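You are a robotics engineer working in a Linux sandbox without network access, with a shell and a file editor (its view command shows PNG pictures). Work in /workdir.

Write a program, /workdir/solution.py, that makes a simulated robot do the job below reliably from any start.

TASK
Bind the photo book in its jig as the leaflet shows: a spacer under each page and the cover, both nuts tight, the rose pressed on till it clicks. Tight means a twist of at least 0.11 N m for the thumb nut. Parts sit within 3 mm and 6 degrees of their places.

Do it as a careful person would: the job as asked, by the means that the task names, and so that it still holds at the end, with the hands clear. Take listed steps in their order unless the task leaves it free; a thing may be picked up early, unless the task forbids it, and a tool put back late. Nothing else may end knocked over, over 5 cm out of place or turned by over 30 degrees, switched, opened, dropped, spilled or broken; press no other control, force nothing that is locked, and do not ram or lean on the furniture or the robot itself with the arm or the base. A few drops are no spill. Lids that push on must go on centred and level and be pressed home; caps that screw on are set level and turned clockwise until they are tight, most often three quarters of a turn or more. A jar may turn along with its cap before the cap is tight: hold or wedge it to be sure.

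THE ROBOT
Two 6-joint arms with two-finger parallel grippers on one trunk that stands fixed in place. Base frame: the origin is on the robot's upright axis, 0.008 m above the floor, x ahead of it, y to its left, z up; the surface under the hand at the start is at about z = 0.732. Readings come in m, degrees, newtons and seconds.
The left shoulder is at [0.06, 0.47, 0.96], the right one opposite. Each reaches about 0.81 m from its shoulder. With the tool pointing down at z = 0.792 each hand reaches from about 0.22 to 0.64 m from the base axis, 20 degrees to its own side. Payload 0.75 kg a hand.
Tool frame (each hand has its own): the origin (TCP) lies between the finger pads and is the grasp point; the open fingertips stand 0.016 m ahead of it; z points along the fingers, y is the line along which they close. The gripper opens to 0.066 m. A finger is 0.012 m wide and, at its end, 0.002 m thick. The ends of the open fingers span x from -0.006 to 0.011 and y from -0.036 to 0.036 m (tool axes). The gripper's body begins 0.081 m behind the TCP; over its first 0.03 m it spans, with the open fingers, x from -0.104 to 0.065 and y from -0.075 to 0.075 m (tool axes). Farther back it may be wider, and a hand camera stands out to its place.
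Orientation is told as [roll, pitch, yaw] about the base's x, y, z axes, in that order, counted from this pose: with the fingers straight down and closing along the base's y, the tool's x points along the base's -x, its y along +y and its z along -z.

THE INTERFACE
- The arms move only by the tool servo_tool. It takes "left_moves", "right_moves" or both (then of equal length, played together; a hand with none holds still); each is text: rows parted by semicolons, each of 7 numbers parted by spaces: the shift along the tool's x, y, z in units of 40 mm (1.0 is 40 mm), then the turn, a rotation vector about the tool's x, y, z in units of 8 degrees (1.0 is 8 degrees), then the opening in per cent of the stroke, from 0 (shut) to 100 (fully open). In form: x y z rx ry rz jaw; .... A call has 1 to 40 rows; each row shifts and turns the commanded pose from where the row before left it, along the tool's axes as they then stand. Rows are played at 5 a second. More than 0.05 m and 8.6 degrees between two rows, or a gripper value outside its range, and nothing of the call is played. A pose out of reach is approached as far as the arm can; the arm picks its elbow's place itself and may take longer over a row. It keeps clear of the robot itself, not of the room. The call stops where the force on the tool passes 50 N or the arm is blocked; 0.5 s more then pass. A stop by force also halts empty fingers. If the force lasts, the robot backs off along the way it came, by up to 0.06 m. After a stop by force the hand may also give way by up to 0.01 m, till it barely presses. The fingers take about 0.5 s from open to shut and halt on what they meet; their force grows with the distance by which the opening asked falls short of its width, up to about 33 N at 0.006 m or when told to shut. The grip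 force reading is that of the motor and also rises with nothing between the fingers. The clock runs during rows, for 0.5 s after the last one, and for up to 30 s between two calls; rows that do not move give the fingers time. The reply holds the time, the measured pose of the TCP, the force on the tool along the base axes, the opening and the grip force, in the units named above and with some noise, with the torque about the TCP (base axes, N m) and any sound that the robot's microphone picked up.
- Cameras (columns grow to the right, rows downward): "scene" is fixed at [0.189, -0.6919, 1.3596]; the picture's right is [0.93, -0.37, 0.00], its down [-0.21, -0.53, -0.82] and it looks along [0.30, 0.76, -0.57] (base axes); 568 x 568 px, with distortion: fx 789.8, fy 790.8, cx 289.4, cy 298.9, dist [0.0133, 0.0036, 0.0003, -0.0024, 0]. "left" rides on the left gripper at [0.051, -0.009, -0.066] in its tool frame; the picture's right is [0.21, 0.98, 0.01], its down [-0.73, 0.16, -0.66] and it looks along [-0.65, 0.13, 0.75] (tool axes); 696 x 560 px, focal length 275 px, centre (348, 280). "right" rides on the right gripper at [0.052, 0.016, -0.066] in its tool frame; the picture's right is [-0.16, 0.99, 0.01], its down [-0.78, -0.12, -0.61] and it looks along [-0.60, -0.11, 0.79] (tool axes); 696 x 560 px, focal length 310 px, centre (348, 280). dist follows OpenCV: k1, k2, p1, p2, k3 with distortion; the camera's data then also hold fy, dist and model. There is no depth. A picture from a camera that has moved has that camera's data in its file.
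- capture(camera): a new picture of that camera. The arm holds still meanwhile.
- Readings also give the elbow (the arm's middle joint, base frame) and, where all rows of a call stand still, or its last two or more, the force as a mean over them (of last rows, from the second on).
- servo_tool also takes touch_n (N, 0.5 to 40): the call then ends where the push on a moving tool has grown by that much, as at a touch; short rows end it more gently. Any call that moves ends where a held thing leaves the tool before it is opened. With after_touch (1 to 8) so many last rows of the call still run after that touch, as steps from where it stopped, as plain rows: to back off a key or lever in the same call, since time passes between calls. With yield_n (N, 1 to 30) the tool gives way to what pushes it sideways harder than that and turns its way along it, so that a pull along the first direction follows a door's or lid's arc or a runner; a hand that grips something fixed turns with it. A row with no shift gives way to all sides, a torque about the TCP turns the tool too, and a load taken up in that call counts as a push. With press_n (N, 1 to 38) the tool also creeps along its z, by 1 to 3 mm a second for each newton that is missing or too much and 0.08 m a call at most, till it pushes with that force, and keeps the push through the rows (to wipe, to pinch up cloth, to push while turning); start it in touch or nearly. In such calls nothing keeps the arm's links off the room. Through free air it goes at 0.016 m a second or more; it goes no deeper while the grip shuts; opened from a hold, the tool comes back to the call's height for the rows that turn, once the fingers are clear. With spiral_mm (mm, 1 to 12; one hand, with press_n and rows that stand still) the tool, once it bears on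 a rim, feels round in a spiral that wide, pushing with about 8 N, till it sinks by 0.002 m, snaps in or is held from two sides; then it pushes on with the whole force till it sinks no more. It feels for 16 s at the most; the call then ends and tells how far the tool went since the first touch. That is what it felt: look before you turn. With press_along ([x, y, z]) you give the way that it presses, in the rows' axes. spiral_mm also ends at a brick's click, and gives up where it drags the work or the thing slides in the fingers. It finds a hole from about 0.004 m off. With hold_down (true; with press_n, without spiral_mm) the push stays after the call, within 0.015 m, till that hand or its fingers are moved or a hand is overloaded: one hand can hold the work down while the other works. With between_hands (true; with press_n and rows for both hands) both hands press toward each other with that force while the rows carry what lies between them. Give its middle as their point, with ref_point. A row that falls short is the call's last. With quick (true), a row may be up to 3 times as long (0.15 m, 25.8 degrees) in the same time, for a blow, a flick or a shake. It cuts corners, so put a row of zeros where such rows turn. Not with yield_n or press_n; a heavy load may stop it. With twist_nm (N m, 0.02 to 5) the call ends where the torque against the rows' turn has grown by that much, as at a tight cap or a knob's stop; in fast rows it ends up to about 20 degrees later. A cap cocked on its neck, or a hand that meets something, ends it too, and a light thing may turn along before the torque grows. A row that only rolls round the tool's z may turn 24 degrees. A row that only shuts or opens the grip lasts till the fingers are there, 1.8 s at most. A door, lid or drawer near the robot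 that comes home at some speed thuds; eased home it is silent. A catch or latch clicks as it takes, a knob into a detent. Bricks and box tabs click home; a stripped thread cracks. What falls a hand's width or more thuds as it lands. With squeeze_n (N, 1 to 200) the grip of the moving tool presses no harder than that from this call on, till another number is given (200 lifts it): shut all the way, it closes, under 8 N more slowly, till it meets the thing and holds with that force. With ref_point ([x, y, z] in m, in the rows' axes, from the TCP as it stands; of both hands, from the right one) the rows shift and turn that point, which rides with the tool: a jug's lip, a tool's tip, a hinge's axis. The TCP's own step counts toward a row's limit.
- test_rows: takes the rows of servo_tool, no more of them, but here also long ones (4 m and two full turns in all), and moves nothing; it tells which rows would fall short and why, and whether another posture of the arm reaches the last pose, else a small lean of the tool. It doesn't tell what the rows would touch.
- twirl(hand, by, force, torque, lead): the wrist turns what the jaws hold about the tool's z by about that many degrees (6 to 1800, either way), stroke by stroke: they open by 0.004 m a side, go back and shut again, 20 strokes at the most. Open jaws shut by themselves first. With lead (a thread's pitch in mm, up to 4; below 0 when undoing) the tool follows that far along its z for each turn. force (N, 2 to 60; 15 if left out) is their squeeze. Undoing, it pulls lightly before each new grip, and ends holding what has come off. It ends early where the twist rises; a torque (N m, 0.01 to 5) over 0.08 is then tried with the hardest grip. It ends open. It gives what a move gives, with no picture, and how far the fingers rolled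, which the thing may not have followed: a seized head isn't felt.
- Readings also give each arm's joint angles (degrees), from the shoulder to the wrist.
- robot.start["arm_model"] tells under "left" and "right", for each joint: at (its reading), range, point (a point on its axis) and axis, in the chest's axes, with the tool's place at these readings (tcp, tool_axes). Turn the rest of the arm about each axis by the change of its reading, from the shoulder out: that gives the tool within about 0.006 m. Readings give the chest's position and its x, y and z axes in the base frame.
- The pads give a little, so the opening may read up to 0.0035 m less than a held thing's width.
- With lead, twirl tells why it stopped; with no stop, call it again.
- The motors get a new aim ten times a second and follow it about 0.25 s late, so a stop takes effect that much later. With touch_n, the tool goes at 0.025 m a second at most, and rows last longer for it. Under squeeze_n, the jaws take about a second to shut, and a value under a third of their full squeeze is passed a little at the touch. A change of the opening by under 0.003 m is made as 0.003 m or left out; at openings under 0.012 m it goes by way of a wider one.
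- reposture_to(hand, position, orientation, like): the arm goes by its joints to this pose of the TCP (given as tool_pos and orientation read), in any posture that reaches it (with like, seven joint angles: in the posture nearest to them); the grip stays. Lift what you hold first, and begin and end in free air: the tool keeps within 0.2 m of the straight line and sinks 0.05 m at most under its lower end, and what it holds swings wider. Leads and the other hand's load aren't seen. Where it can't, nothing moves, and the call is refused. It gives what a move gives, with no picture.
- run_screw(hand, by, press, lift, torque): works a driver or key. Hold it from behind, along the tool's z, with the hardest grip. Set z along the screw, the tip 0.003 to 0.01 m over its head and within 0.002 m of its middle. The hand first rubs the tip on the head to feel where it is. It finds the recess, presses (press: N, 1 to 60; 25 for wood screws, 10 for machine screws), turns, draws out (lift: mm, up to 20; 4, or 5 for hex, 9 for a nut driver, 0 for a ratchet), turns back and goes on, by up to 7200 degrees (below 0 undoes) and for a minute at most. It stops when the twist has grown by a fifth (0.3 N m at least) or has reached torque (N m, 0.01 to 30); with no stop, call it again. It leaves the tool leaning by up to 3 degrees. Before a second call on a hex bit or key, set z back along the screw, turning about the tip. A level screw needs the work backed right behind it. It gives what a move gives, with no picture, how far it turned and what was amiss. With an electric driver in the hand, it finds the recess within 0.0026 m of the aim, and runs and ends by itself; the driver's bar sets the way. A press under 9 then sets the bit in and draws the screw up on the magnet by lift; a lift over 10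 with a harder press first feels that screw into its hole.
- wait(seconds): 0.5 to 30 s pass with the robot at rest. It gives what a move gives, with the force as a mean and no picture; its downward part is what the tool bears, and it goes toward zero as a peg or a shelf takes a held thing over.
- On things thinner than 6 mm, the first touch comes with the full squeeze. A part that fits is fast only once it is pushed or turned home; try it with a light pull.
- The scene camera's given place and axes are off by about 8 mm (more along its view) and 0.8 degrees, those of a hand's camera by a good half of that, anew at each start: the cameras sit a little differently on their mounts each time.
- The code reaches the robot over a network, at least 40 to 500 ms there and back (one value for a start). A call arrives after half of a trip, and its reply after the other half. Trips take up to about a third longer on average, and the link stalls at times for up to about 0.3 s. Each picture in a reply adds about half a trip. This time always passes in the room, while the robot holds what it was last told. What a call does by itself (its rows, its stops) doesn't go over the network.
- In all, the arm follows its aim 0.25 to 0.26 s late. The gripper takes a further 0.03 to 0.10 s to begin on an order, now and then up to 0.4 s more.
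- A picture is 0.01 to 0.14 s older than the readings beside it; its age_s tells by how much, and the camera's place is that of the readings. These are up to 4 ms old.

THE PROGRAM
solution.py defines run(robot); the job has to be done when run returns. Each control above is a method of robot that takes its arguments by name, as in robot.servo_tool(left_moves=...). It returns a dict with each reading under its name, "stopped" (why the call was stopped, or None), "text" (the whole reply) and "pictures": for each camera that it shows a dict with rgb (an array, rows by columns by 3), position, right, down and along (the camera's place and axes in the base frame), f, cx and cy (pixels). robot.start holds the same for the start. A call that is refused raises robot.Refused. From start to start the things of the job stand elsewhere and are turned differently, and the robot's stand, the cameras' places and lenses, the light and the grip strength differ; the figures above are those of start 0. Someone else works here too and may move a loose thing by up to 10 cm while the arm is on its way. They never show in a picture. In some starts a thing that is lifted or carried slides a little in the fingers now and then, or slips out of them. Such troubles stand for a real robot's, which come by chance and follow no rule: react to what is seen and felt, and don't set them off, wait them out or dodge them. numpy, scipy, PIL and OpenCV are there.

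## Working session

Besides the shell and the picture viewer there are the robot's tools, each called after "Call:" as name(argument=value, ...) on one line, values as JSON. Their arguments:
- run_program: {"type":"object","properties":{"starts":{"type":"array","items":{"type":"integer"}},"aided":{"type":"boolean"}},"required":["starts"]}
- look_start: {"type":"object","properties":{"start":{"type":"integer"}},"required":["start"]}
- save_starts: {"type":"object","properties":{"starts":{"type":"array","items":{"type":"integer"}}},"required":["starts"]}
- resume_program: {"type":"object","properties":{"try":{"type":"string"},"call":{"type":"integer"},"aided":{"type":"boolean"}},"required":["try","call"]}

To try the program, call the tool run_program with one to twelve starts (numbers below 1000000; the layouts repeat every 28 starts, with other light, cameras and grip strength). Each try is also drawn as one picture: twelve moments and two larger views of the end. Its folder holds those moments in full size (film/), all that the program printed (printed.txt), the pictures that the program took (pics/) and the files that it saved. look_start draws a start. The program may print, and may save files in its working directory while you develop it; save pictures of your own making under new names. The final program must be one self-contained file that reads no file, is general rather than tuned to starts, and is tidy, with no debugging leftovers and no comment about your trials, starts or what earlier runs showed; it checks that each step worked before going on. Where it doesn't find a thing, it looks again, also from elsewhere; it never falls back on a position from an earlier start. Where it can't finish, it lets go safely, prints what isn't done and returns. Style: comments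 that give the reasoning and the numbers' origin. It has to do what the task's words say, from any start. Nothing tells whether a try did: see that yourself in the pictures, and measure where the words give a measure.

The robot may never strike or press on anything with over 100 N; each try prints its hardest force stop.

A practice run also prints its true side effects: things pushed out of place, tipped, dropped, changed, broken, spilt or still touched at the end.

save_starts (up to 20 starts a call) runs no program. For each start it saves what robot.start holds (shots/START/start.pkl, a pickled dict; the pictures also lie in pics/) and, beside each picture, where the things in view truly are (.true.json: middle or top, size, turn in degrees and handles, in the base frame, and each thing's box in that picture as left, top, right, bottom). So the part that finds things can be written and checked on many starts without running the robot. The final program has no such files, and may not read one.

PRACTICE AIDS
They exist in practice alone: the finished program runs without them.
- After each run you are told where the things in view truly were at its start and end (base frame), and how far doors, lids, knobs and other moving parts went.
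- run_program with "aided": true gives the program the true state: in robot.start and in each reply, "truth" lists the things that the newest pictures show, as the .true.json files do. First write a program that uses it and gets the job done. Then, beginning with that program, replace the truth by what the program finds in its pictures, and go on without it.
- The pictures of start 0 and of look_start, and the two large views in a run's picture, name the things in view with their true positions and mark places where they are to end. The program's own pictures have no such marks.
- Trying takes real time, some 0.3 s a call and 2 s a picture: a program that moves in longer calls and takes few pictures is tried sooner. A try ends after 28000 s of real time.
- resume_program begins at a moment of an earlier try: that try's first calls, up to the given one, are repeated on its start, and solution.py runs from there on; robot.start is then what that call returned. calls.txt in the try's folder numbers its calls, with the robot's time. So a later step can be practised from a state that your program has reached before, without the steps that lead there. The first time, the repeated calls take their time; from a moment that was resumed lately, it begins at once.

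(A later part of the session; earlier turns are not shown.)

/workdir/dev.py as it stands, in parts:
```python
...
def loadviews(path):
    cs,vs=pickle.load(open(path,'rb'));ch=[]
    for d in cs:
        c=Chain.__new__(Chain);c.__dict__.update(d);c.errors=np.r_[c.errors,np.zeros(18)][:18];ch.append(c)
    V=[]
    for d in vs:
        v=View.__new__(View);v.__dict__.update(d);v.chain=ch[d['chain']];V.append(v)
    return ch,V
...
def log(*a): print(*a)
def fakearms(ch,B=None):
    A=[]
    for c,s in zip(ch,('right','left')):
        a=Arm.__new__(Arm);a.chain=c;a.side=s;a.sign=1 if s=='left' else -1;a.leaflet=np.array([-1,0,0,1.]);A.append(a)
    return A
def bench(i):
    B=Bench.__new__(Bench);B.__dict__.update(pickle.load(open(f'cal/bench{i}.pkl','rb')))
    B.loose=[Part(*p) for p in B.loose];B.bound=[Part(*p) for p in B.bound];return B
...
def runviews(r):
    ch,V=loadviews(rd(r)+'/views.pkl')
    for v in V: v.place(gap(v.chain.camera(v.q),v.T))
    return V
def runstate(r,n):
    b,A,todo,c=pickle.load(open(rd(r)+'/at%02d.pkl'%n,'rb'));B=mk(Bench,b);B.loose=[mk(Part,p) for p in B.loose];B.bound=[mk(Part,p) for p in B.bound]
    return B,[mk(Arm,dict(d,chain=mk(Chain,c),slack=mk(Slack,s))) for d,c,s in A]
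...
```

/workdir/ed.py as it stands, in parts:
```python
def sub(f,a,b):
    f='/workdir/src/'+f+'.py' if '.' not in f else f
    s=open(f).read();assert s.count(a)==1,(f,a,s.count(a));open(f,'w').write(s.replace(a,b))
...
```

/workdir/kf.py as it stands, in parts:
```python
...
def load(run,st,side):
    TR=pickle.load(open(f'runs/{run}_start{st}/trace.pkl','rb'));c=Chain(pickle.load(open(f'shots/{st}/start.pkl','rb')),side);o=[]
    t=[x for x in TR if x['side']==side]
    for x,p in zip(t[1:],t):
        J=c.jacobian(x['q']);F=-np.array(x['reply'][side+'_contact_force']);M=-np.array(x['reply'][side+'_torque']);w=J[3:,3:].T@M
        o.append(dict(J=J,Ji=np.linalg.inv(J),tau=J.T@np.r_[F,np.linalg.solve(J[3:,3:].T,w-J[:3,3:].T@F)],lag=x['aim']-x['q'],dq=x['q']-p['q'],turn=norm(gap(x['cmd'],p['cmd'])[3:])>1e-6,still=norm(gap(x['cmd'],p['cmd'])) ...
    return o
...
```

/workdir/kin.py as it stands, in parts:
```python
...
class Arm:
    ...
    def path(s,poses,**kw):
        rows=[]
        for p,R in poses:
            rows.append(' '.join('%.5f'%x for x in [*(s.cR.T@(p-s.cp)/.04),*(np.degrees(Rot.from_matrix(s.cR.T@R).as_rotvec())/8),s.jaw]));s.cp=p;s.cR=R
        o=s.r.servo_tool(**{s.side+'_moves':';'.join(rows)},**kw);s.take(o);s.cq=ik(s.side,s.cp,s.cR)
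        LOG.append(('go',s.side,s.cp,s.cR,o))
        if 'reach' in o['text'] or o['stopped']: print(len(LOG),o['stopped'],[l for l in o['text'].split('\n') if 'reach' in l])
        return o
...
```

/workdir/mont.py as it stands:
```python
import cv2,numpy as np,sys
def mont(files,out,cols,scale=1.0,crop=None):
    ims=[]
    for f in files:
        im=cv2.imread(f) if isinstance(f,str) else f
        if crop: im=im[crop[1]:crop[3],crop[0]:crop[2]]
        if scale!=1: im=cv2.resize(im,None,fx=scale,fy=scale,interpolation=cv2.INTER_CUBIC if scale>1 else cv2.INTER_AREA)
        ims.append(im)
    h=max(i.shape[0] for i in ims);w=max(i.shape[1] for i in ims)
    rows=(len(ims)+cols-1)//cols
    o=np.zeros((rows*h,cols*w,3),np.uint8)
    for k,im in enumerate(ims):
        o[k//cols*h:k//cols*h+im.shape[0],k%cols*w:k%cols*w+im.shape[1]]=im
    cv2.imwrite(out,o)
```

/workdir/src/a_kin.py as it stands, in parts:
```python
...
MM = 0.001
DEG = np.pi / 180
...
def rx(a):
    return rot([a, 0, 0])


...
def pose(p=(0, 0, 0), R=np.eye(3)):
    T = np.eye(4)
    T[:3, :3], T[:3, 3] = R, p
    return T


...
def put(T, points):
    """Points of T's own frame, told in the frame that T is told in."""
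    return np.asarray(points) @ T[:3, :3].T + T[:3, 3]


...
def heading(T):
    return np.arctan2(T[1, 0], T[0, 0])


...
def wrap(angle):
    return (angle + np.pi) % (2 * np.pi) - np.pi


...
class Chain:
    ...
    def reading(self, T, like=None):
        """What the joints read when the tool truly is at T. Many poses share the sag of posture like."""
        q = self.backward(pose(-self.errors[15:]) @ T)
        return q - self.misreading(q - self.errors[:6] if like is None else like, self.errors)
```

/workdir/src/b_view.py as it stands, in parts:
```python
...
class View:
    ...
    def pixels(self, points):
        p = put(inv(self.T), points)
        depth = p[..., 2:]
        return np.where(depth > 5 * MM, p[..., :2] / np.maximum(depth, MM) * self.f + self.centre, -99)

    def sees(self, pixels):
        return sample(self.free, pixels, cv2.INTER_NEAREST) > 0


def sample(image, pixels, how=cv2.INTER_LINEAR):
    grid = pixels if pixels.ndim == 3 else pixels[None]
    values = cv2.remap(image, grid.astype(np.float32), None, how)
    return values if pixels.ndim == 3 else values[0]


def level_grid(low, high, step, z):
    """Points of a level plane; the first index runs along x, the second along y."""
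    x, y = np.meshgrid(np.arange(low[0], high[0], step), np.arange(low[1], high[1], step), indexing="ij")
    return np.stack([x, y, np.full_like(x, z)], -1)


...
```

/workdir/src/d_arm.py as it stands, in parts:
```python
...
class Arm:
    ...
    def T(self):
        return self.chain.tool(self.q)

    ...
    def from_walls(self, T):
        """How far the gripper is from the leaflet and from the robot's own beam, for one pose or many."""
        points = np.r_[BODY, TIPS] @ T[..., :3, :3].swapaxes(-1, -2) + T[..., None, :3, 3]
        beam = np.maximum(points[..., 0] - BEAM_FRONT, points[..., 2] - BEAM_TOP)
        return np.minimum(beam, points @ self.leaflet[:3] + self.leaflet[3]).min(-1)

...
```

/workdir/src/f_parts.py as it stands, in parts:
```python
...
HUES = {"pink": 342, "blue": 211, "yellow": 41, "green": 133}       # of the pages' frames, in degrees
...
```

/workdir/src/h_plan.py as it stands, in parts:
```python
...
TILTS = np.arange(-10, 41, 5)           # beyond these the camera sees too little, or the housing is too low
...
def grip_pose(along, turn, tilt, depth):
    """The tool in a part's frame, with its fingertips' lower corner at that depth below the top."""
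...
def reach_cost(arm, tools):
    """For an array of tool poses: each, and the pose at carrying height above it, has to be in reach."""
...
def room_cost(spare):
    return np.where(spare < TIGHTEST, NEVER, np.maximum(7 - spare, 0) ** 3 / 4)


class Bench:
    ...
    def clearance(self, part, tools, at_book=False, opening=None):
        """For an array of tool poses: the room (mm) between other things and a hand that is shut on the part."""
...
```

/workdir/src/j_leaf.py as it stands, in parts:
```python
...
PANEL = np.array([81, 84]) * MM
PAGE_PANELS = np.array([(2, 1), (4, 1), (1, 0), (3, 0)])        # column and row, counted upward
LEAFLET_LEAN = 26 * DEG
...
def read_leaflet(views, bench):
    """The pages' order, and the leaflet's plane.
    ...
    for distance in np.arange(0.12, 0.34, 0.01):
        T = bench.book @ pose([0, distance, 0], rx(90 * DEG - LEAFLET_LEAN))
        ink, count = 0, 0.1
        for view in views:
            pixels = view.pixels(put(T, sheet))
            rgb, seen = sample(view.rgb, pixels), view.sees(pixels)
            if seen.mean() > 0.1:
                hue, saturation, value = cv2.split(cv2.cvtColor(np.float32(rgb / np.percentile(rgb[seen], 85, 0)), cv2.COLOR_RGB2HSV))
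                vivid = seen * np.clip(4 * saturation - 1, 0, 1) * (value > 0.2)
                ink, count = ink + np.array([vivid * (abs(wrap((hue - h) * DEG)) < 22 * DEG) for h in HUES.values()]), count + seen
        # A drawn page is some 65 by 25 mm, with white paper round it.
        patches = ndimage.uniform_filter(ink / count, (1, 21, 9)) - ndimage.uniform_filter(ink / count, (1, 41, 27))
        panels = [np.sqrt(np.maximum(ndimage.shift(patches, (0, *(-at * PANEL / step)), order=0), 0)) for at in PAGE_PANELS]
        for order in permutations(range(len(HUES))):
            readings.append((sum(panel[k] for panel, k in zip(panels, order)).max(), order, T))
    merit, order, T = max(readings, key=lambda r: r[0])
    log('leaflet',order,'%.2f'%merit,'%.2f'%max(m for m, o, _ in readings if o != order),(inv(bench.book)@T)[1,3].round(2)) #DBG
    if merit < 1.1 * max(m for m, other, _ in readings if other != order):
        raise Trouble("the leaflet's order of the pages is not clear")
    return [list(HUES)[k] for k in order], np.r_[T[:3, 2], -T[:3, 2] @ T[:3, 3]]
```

View /workdir/v/a.png

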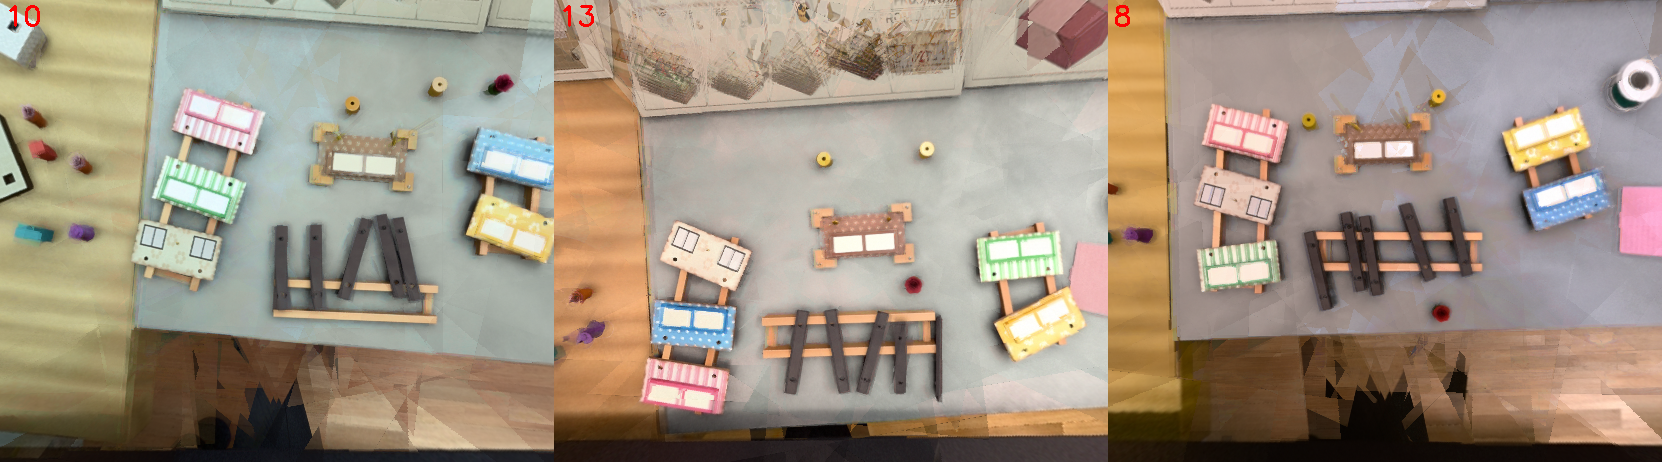

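```bash
cd /workdir; cat > t.py <<'E'
from dev import *
for i,name in ((10,'pink'),(13,'pink'),(16,'blue'),(12,'pink')):
    ch,V=loadviews(f'cal/{i}.pkl');B=bench(i);A=fakearms(ch);p=[p for p in B.loose if p.name==name][0]
    print(i,p.T[:3,3]/MM,heading(p.T)/DEG)
    for roll,skew in ((0,0),(0,12),(6,0),(6,12),(10,0)):
        W=[(turn,back,tilt,r,s) for turn in (0,np.pi) for back in (-40,-20,0,20,40,48-29*np.tan(skew*DEG)) for tilt in TILTS for r in {-roll,roll} for s in {-skew,skew}]
        G=np.array([pose(R=rx(r*DEG))@grip_pose(back*np.cos(turn)*B.mm,turn+s*DEG,tilt*DEG,(2.8+29*np.tan(roll*DEG))*MM) for turn,back,tilt,r,s in W])
        o=''
        for a in A:
            cl=B.clearance(p,p.T@G);c=reach_cost(a,p.T@G)+room_cost(cl);k=c.argmin();q=a.chain.reading(p.T@G[k])
            o+=' | %s %4.0f'%(a.side[0],c[k])+(' b%.0f t%d q1 %.0f q2 %.0f wall %.0f cl %.0f'%(W[k][1],W[k][2],q[1]/DEG,q[2]/DEG,a.from_walls(p.T@G[k])/MM,cl[k]) if c[k]<1000 else '')
        print('  ',roll,skew,o)
E
python t.py; grep -v 'posts\|book\| in \|lower' runs/032_start10/log.txt | sed -n '30,44p' | cut -c1-130; python - <<'E'
import pickle
TR=pickle.load(open('/workdir/runs/032_start13/trace.pkl','rb'))
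n=0
for t in TR:
    if 'out of reach' in t['reply']['text']:
        print([l for l in t['reply']['text'].split('\n') if 'reach' in l],t['reply']['left_tool_pos'],t['reply']['left_orientation'],t['cmd'][:3,3].round(4));n+=1
        if n>3: break
E
```

```text
10 [561.77  75.37 738.54] 72.44691807688245
   0 0  | r 1000 | l 1000
   0 12  | r 1000 | l    1 b42 t35 q1 65 q2 47 wall 323 cl 8
   6 0  | r   21 b48 t35 q1 68 q2 42 wall 267 cl 3 | l   21 b48 t25 q1 66 q2 41 wall 323 cl 3
   6 12  | r   22 b42 t35 q1 67 q2 45 wall 260 cl 3 | l    0 b0 t30 q1 63 q2 51 wall 302 cl 9
   10 0  | r   19 b48 t35 q1 67 q2 46 wall 265 cl 3 | l    2 b0 t25 q1 66 q2 44 wall 304 cl 11
13 [219.83 188.03 752.09] -98.70328288937856
   0 0  | r  274 b-40 t40 q1 66 q2 45 wall -41 cl 13 | l  137 b48 t35 q1 20 q2 148 wall -21 cl 9
   0 12  | r  168 b-40 t40 q1 68 q2 41 wall -26 cl 10 | l   81 b42 t35 q1 22 q2 143 wall -11 cl 9
   6 0  | r  255 b-40 t40 q1 67 q2 44 wall -36 cl 3 | l  106 b48 t35 q1 22 q2 145 wall -12 cl 3
   6 12  | r  157 b-20 t35 q1 67 q2 43 wall -22 cl 3 | l   73 b42 t30 q1 23 q2 138 wall -5 cl 3
   10 0  | r  232 b-40 t40 q1 68 q2 43 wall -33 cl 3 | l   83 b48 t30 q1 22 q2 141 wall -7 cl 3
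16 [357.11 222.83 751.83] 78.45183464781982
   0 0  | r   21 b48 t40 q1 66 q2 47 wall 77 cl 3 | l   19 b-40 t-10 q1 33 q2 103 wall 89 cl 3
   0 12  | r 1019 | l   19 b-40 t-10 q1 32 q2 104 wall 88 cl 3
   6 0  | r   20 b48 t40 q1 65 q2 49 wall 73 cl 3 | l   16 b48 t40 q1 52 q2 75 wall 82 cl 3
   6 12  | r 1019 | l   19 b-40 t-10 q1 31 q2 109 wall 80 cl 3
   10 0  | r   24 b48 t35 q1 68 q2 42 wall 71 cl 3 | l   16 b48 t40 q1 54 q2 72 wall 85 cl 3
12 [ 459.41 -136.88  760.51] 91.4889590712185
   0 0  | r    0 b-40 t-10 q1 40 q2 86 wall 205 cl 20 | l    1 b48 t40 q1 65 q2 45 wall 201 cl 13
   0 12  | r    0 b-40 t-10 q1 39 q2 88 wall 201 cl 20 | l    0 b42 t40 q1 62 q2 52 wall 186 cl 17
   6 0  | r    0 b48 t-10 q1 53 q2 62 wall 213 cl 7 | l    1 b48 t40 q1 63 q2 52 wall 194 cl 5
   6 12  | r    0 b0 t30 q1 37 q2 101 wall 187 cl 6 | l   19 b40 t40 q1 61 q2 56 wall 182 cl 3
   10 0  | r    0 b48 t-5 q1 58 q2 52 wall 219 cl 7 | l    1 b48 t40 q1 61 q2 55 wall 190 cl 5
  6     see spacer [ 0.37 -0.74 -0.25  0.12 -0.15 -0.52] z4.30 q0.84
  8 SAVED at01 call 88 t 206.8
  8 pink right cost 48.6 STOP [561.78  75.61 739.14] tilt 35 u -58 t 206.8
  8     see pink [0.15 0.16 0.36 0.09 0.53 0.03] z8.83 q0.93
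  9     see pink [-0.14  0.01 -0.02  0.15  0.15  0.02] z8.81 q0.94
 10       home 1 [ 0.53  0.76  0.36 -0.3  -0.26 -0.19]
 10       home 1 [ 0.54  0.4   0.05  0.16 -0.83 -0.27]
 10     shut op 0.0 gf 23.7 F [-2.1, -2.7, 3.6] M [-0.16, 0.33, 0.04]
 10   TROUBLE mount the fingers did not close on the part
 14   TROUBLE mount no hand can take the pink part as it seems to lie
 18   TROUBLE mount no hand can take the pink part as it seems to lie
 22   TROUBLE mount no hand can take the pink part as it seems to lie
 26   TROUBLE mount no hand can take the pink part as it seems to lie
 30   TROUBLE mount no hand can take the pink part as it seems to lie
 34   TROUBLE mount no hand can take the pink part as it seems to lie
["left hand out of reach, approached as far as the arm can: row 1 (row 1: the arm would meet the robot's body; short by 0.004 m and 0.0 degrees)"] [0.2421, 0.239, 0.7685] [-4.9, 34.9, 66.2] [0.2421 0.239  0.7685]
["left hand out of reach, approached as far as the arm can: row 1 (row 1: the arm would meet the robot's body; short by 0.006 m and 0.0 degrees)"] [0.2408, 0.241, 0.7706] [-4.2, 34.6, 66.8] [0.2408 0.241  0.7706]
["left hand out of reach, approached as far as the arm can: row 2 (row 2: the arm would meet the robot's body; short by 0.003 m and 0.0 degrees)"] [0.24, 0.2429, 0.7633] [-3.4, 34.5, 67.9] [0.24   0.2429 0.7633]
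["left hand out of reach, approached as far as the arm can: row 26 (row 26: the arm would meet the robot's body; short by 0.0 m and 3.0 degrees)"] [0.2121, 0.1855, 0.8342] [-1.9, 22.8, -127.3] [0.2121 0.1855 0.8342]
```

```bash
cd /workdir; grep -v '^ *[0-9]* *\(in \|bow\|home\|posts\)' runs/032_start43/log.txt | sed -n '/INJECT lift/,$p' | grep -v 'stroke\|see nut' | awk '!/book/ || $NF<"q0.6"' | head -48 | sed 's/  */ /g' | cut -c1-130
```

```text
117 INJECT lift
117 TROUBLE tighten the book does not lie as it did
121 inspect [-0.26 -0.27 0.19 0.26 0.23 -0.54] q0.96 seat [ 0.15 0.09 -0.29 0.26 0.23 -0.56]
121 tighten right tilt 0 span 335 t 1012.2
132 twist 0.170 proud -0.18
132 SAVED at11 call 669 t 1221.8
132 nut right cost 0.4 [ 593.11 -199.23 742.28] tilt 5 u -4 t 1221.8
135 shut op 16.5 gf 33.2 F [-18.6, -10.3, 2.0] M [0.24, -0.23, -0.01]
135 hold [-0.36 -0.09 0.11 -0.07 0.02 0. ] q0.82 op16.5
136 hold [-0.04 0.09 -0.01 -0.26 -0.02 -0. ] q0.94 op16.5
137 hold [ 0.04 -0.11 -0.08 0.82 -0.07 -0. ] q0.94 op16.5
144 inspect [ 0.2 -0.01 0.08 0.1 0.82 -0.07] q0.98 seat [-1.29 -0.45 -0.44 0.1 0.82 -0.3 ]
144 tighten right tilt 0 span 335 t 1307.3
148 INJECT lift
148 TROUBLE tighten the book does not lie as it did
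152 inspect [ 5.48 1.21 5.71 4.86 6.05 -6.86] q0.97 seat [ 1.83 4.45 6.14 4.82 6.08 -7.59]
152 RESEAT cost 0.3
152 see cover [-0.01 -0.03 0.05 0.13 0.11 0.03] z34.69 q0.88
153 see cover [-0.19 0. -0.16 0.1 0.06 -0.01] z34.52 q0.87
154 shut op 55.0 gf 33.1 F [1.7, 0.6, 5.7] M [0.01, 0.44, 0.17]
154 hold [ 0.35 -0.34 0.41 -0.48 -0.19 0.11] q0.78 op55.0
155 hold [ 0. 0.01 0.02 -0.01 -0.03 -0. ] q0.79 op55.0
156 lower [-0.51 -0.41 0.08 -0.08 0.15 -0.05]
156 see cover [-0.46 -0.12 0.05 0.23 0.34 0.02] z28.05 q0.88
161 inspect [-0.12 0.04 0.13 -0.04 0.12 -0.01] q0.96 seat [ 1.65 4.47 6.26 4.77 6.2 -7.61]
161 RESEAT cost 0.5
161 see cover [ 0.11 0.2 -0.07 0.2 0.14 -0.01] z27.98 q0.88
162 see cover [-0.23 -0.3 -0.01 -0.07 -0.02 0.03] z27.97 q0.90
163 shut op 55.0 gf 32.7 F [-7.5, -6.7, 5.7] M [-0.31, 0.34, 0.12]
163 hold [-0.02 -0.56 0.23 -0.25 -0.39 -0.05] q0.80 op55.0
164 hold [ 0.01 -0.01 0.02 0.07 0.02 -0.02] q0.79 op55.0
165 nohome [ 2.24 1.99 3.78 0.7 -0.4 -0.65]
165 lower [ 3.76 3.26 15.43 0.54 0.07 -0.43]
165 lower [ 3.33 3.1 15.7 0.84 -0.77 -0.36]
165 lower [ 4.16 3.67 15.32 0.33 0.15 -0.21]
165 lower [ 3.74 3.41 15.7 0.53 -0.7 -0.14]
165 see cover [ 1.59 -1.6 -3.51 4.04 5.62 0.54] z34.02 q0.89
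170 inspect [ 0.42 0.04 0.06 -0.2 1.57 -0.03] q0.92 seat [ 1.17 4.4 6.3 4.46 7.75 -7.72]
170 RESEAT cost 0.4
170 see cover [-0.17 0.07 -0.1 0.14 -0.06 0.02] z33.94 q0.91
171 see cover [ 0.01 -0.06 -0.11 0.03 -0.1 -0.01] z33.83 q0.86
172 shut op 55.0 gf 33.1 F [-6.8, -5.6, -0.1] M [0.11, 0.03, 0.02]
172 hold [-0.05 -0.42 0.41 -0.23 -0.2 -0.22] q0.79 op55.0
173 hold [-0. 0.01 0. -0.01 0.01 0. ] q0.79 op55.0
174 nohome [ 2.75 -3.22 -0.96 -0.55 0.26 -0.61]
174 lower [ 3.59 -3.49 5.63 0.46 -1.01 0.19]
174 lower [ 3.99 -3.29 5.62 0.34 -0.94 0.21]
174 lower [ 3.66 -3.65 5.89 0.97 -1.8 0.26]
```

```bash
cd /workdir; grep -h 'leaflet (' runs/03[012]_*/log.txt | sed 's/.*leaflet//' | tr '\n' ';'; echo; grep leaflet runs/032_start1/log.txt; cat > t.py <<'E'
from dev import *
V=runviews('032_start1')
o=[v.rgb[...,::-1] for v in V[-2:]]
B=bench(1)
T=B.book@pose([0,.2,0],rx(90*DEG-LEAFLET_LEAN));g=put(T,level_grid([-0.45,0.05],[0.35,0.36],1.15*MM,0))
S=[]
for v in V:
    px=v.pixels(g);im=sample(v.rgb,px).astype(np.float32);im[~v.sees(px)]=np.nan
    if v.sees(px).mean()>.1: S.append(im)
print(len(S))
f=lambda im:np.nan_to_num(im).astype(np.uint8).transpose(1,0,2)[::-1,:,::-1]
cv2.imwrite('v/a.png',np.vstack([np.hstack(o),np.hstack([f(np.nanmean(S,0)),f(S[-1])])]))
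E
python t.py 2>/dev/null
```

```text
 (0, 1, 2, 3) 1.17 0.96 0.19; (0, 1, 2, 3) 1.31 1.01 0.19; (0, 1, 2, 3) 1.29 0.98 0.2; (0, 1, 2, 3) 1.19 0.96 0.19; (0, 1, 2, 3) 1.33 1.06 0.19; (0, 1, 2, 3) 1.44 1.07 0.2; (0, 1, 2, 3) 1.23 0.98 0.2; (0, 1, 2, 3) 1.42 1.05 0.2; (0, 1, 2, 3) 1.16 0.91 0.19; (0, 1, 2, 3) 1.14 0.95 0.19; (0, 1, 2, 3) 1.19 0.98 0.2; (0, 1, 2, 3) 1.20 1.00 0.19; (0, 1, 2, 3) 1.05 0.85 0.19; (0, 1, 2, 3) 0.85 0.80 0.19; (0, 1, 2, 3) 0.88 0.80 0.19; (0, 1, 2, 3) 0.92 0.85 0.19; (0, 1, 2, 3) 1.16 0.91 0.19; (0, 1, 2, 3) 1.35 1.03 0.19; (0, 1, 2, 3) 1.18 0.92 0.2; (0, 1, 2, 3) 1.24 1.03 0.2; (0, 1, 2, 3) 1.52 1.15 0.2; (0, 1, 2, 3) 1.44 1.03 0.2; (0, 1, 2, 3) 0.86 0.66 0.19; (0, 1, 2, 3) 1.35 1.06 0.2; (0, 1, 2, 3) 1.48 1.06 0.19; (0, 1, 2, 3) 1.02 0.86 0.19; (0, 1, 2, 3) 1.38 1.04 0.19;
  0 leaflet (0, 1, 2, 3) 0.85 0.80 0.19
  0   TROUBLE get_bearings the leaflet's order of the pages is not clear
  0 leaflet (0, 1, 2, 3) 0.88 0.80 0.19
  0   TROUBLE get_bearings the leaflet's order of the pages is not clear
  0 leaflet (0, 1, 2, 3) 0.92 0.85 0.19
  0   TROUBLE get_bearings the leaflet's order of the pages is not clear
6
```

View /workdir/v/a.png

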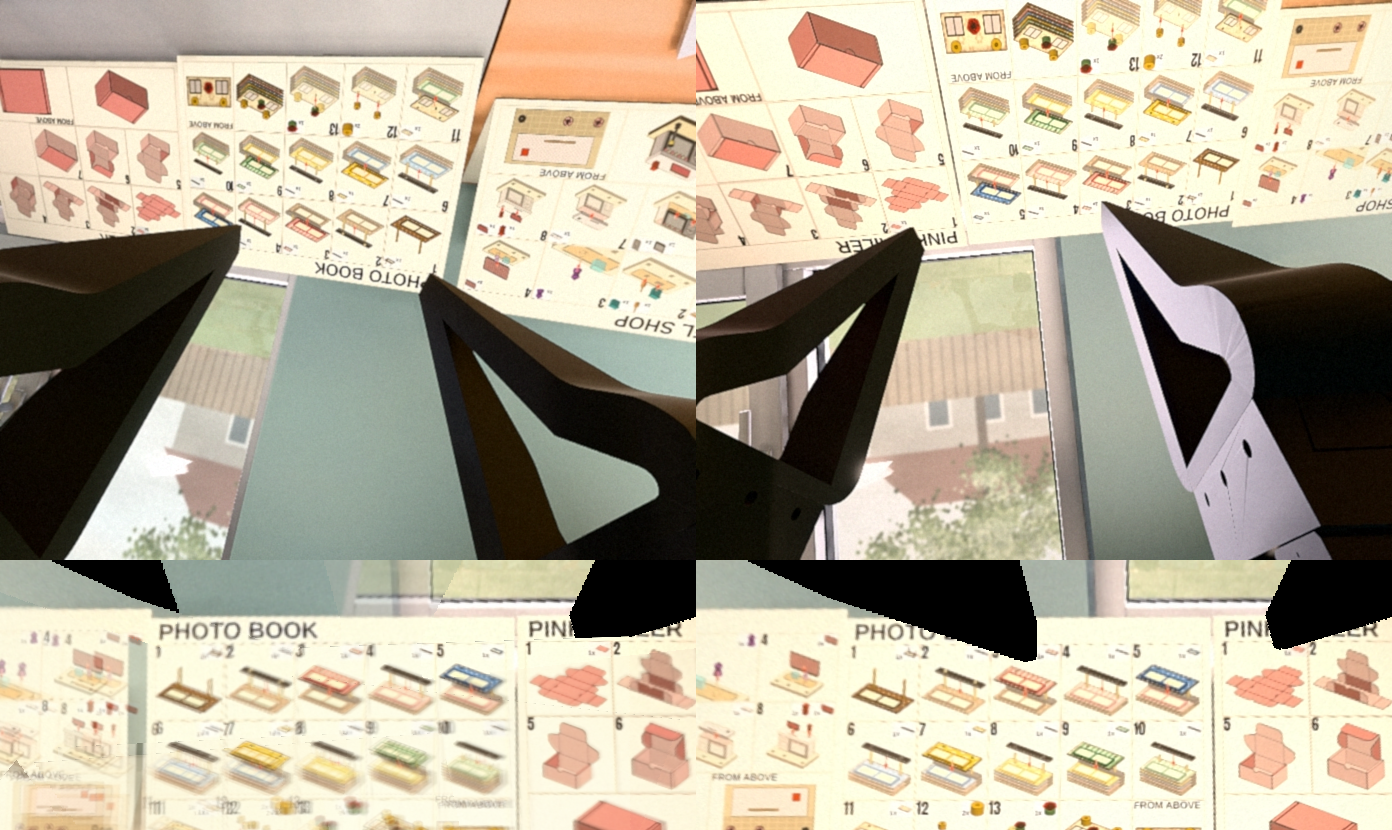

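```bash
cd /workdir; rm -rf src_bak32; cp -r src src_bak32; cat ed.py; python - <<'E'
from ed import *
sub('j_leaf','''                vivid = seen * np.clip(4 * saturation - 1, 0, 1) * (value > 0.2)
                ink, count = ink + np.array([vivid * (abs(wrap((hue - h) * DEG)) < 22 * DEG) for h in HUES.values()]), count + seen
''','''                vivid = seen * np.clip(4 * saturation - 0.8, 0, 1) * (value > 0.2)
                unlike = np.array([abs(wrap((hue - h) * DEG)) for h in HUES.values()])
                ink, count = ink + vivid * (unlike == unlike.min(0)), count + seen
''')
sub('j_leaf','''        panels = [np.sqrt(np.maximum(ndimage.shift(patches, (0, *(-at * PANEL / step)), order=0), 0)) for at in PAGE_PANELS]
        for order in permutations(range(len(HUES))):
            readings.append((sum(panel[k] for panel, k in zip(panels, order)).max(), order, T))
''','''        panels = [np.maximum(ndimage.shift(patches, (0, *(-at * PANEL / step)), order=0), 0.001) for at in PAGE_PANELS]
        for order in permutations(range(len(HUES))):
            readings.append((np.prod([panel[k] for panel, k in zip(panels, order)], 0).max() ** 0.25, order, T))
''')
sub('j_leaf',"""log('leaflet',order,'%.2f'%merit,'%.2f'%max""","""log('leaflet',order,'%.3f'%merit,'%.3f'%max""")
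E
cat > t.py <<'E'
from dev import *
import dev
dev.log=lambda *a:print(*a[1:],end='; ')
for r in sorted(glob.glob('runs/03[012]_*')):
    if not os.path.exists(r+'/views.pkl'): continue
    V=runviews(r[5:]);i=int(r.split('start')[1])
    B=runstate(r[5:],0)[0] if os.path.exists(r+'/at00.pkl') else bench(i)
    print(i,end=' ')
    try: read_leaflet(V,B)
    except Trouble: print('FAIL')
E
python t.py
```

```text
def sub(f,a,b):
    f='/workdir/src/'+f+'.py' if '.' not in f else f
    s=open(f).read();assert s.count(a)==1,(f,a,s.count(a));open(f,'w').write(s.replace(a,b))
def cut(f,a,b,new):
    f='/workdir/src/'+f+'.py' if '.' not in f else f
    s=open(f).read();assert s.count(a)==1,(f,a,s.count(a));i=s.index(a);j=s.index(b,i+1) if b else len(s);open(f,'w').write(s[:i]+new+s[j:])
14 (0, 1, 2, 3) 0.106 0.030 0.19; 2 (0, 1, 2, 3) 0.131 0.027 0.19; 4 (0, 1, 2, 3) 0.109 0.031 0.2; 7 (0, 1, 2, 3) 0.123 0.027 0.2; 0 (0, 1, 2, 3) 0.157 0.032 0.19; 11 (0, 1, 2, 3) 0.172 0.039 0.2; 12 (0, 1, 2, 3) 0.134 0.036 0.2; 15 (0, 1, 2, 3) 0.169 0.038 0.2; 16 (0, 1, 2, 3) 0.110 0.032 0.2; 17 (0, 1, 2, 3) 0.108 0.028 0.2; 42 (0, 1, 2, 3) 0.119 0.031 0.2; 5 (0, 1, 2, 3) 0.112 0.027 0.2; 8 (0, 1, 2, 3) 0.066 0.025 0.19; 1 (0, 1, 2, 3) 0.078 0.052 0.2; 10 (0, 1, 2, 3) 0.122 0.024 0.2; 13 (0, 1, 2, 3) 0.156 0.034 0.19; 16 (0, 1, 2, 3) 0.112 0.031 0.2; 3 (0, 1, 2, 3) 0.167 0.056 0.2; 32 (0, 1, 2, 3) 0.217 0.049 0.2; 33 (0, 1, 2, 3) 0.154 0.036 0.19; 39 (0, 1, 2, 3) 0.064 0.017 0.19; 43 (0, 1, 2, 3) 0.173 0.050 0.2; 45 (0, 1, 2, 3) 0.165 0.033 0.19; 6 (0, 1, 2, 3) 0.098 0.038 0.2; 9 (0, 1, 2, 3) 0.169 0.045 0.19; 
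```

```bash
cd /workdir; cat dist.py | head -20; for s in 3 6 9 33 45 43; do python dist.py 032_start$s 2>&1 | sed 's/  */ /g' | cut -c1-120 | head -8; done; for s in 3 6 9 33 45 39; do echo $s; grep 'TROUB\|ALSO\|twist\|tighten \|rose proud' runs/032_start$s/log.txt | sed 's/  */ /g' | cut -c1-90 | grep -v 'not in the fingers' | tr '\n' ';'; echo; done
```

```text
import re,glob,sys,numpy as np
for r in sys.argv[1:]:
  for f in sorted(glob.glob(f'runs/{r}*/log.txt')):
    o=[];prev=''
    for l in open(f):
        m=re.match(r'\s*(\d+)\s+(see \w+|hold) \[([^\]]*)\]',l)
        if m:
            v=np.array(m[3].split(),float)
            if np.linalg.norm(v[:3])>(4 if m[2]!='hold' else 3.5) or (m[2]=='hold' and np.linalg.norm(v[3:5])>4): o.append(f'{m[1]}:{m[2]}{"*" if " in " in prev else ""} {np.linalg.norm(v[:3]):.0f}mm {np.linalg.norm(v[3:5]):.0f}d')
        prev=l
    print(f.split('/')[1],'; '.join(o))
032_start3 30:hold 1mm 4d
032_start32 1:see spacer 5mm 6d; 31:see spacer 5mm 4d; 45:see blue 6mm 5d; 82:see spacer 5mm 1d; 100:see spacer 7mm 10d;
032_start33 64:see yellow 5mm 1d
032_start39 
032_start6 53:see spacer 6mm 3d; 110:hold 3mm 4d
032_start9 19:see spacer 5mm 4d; 37:see spacer 4mm 1d
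032_start33 64:see yellow 5mm 1d
032_start45 129:see nut 16mm 9d
032_start43 165:see cover 4mm 7d; 183:see cover 6mm 9d; 192:see cover 8mm 13d; 201:see cover 9mm 13d; 210:see cover 12mm
3
110 tighten right tilt 10 span 110 t 924.5;167 twist 0.170 proud -0.22;181 tighten left tilt 5 span 170 t 1610.3;200 twist 0.170 proud 0.53;208 rose proud 1.89;
6
 47 TROUBLE mount the fingers did not get down beside the part;139 tighten right tilt 20 span 85 t 1138.0;204 twist 0.170 proud 0.07;216 tighten left tilt 20 span 85 t 1880.3;250 twist 0.170 proud 0.74;258 rose proud -1.65;
9
120 tighten right tilt 5 span 160 t 1029.1;149 twist 0.170 proud -0.26;161 tighten right tilt 20 span 85 t 1471.7;187 twist 0.170 proud -0.21;195 rose proud 1.38;
33
119 tighten right tilt 15 span 85 t 890.7;182 twist 0.170 proud -0.76;201 tighten left tilt 0 span 335 t 1521.2;210 twist 0.170 proud 0.60;218 rose proud 0.94;
45
111 tighten left tilt 0 span 335 t 673.0;128 twist 0.170 proud 0.40;130 TROUBLE mount the part is no longer where it was;154 tighten left tilt 0 span 335 t 1094.7;162 twist 0.170 proud 0.35;170 rose proud 1.84;
39
160 tighten right tilt 0 span 335 t 1113.2;179 twist 0.170 proud -0.60;199 tighten right tilt 0 span 335 t 1615.3;208 twist 0.170 proud -0.36;223 rose proud 0.47;
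```

```bash
cd /workdir; for s in 3 6 9 33 45 39; do grep 'stroke\|twist' runs/032_start$s/log.txt | grep -B1 twist | grep stroke | sed 's/  */ /g' | cut -c1-170; done; grep -n 'nut.*cost' runs/032_start45/log.txt | cut -c1-120
```

```text
165 stroke [14 12 8 10 21 19 29] lv0.1 lo [-0.5 0.3 -0.5 -0.6 -1. ] hi [ 0.1 1.1 -0.1 -0. -0.2] op16.8 proud -0.5
199 stroke [15 8 15 21 34] lv1.2 lo [-0.8 -0. -0.7 -1.2 0.2] hi [-0.2 0.8 -0.2 -0.4 0.5] op16.8 proud -0.0
202 stroke [17 16] lv-0.9 lo [-0.4 0.2 -0.4 -0.3 -0.4] hi [-0.2 0.6 -0.4 -0.2 -0.3] op16.8 proud 0.2
249 stroke [ 7 22 22 20] lv0.6 lo [ 0.3 0.8 -0.4 -0.4 -0. ] hi [ 0.9 1.2 -0.2 0.2 1. ] op15.9 proud 0.3
147 stroke [10 4 22 11 19] lv0.5 lo [-0.6 -0.1 -0.9 -0.5 -0.4] hi [-0.2 0.5 -0.1 -0.3 0.1] op16.3 proud -0.3
186 stroke [15 25] lv1.4 lo [-0.4 -0.1 -0.3 -0.1 -0.9] hi [-0.2 -0. -0.2 0.1 -0.6] op17.1 proud -0.2
180 stroke [12 5 14 22 23] lv1.5 lo [-0.3 0.5 -0.2 0.2 -1.5] hi [ 0.9 1.9 -0. 0.9 -0.8] op15.6 proud -1.2
209 stroke [ 4 1 1 2 1 1 -3 2 -1 6 18 23 22] lv0.3 lo [-1.1 -0. -0.4 0. 0.2] hi [ 1.3 1.6 -0.1 1. 0.9] op16.0 proud 1.5
126 stroke [-3 -1 1 4 13 16 21 22] lv0.7 lo [ 0.3 -0. 0.2 0.3 0.3] hi [0.7 0.1 0.4 0.5 0.4] op16.5 proud 0.7
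161 stroke [ -4 -14 -5 -5 -3 0 6 6 7 -4 2 4 0 7 9 16 11 22 24] lv-0.5 lo [-1.5 -0.2 -0.5 -0.8 -0.7] hi [ 0.6 0.8 -0. 0.4 1. ] op16.2 proud 0.9
177 stroke [-6 11 12 19 18 17] lv0.9 lo [ 1.3 -0.8 -0.6 0.1 -0.8] hi [ 2. 1.1 -0.2 0.3 -0.4] op16.2 proud -0.2
207 stroke [ 1 -4 -4 0 3 1 4 12 9 6 15 18 19] lv0.2 lo [-0.3 -0.4 -1.1 -0.2 -0.1] hi [0.8 0.3 0.3 0.3 0.3] op16.2 proud 0.3
289: 99 nut left cost 0.9  [261.43 -49.44 746.93] tilt 10 u 4 t 532.6
353:128 nut right cost 11.0  [505.08 -60.79 746.93] tilt 35 u -8 t 622.3
360:134 nut left cost 6.4  [530.68  -3.01 746.93] tilt 25 u -4 t 940.4
```

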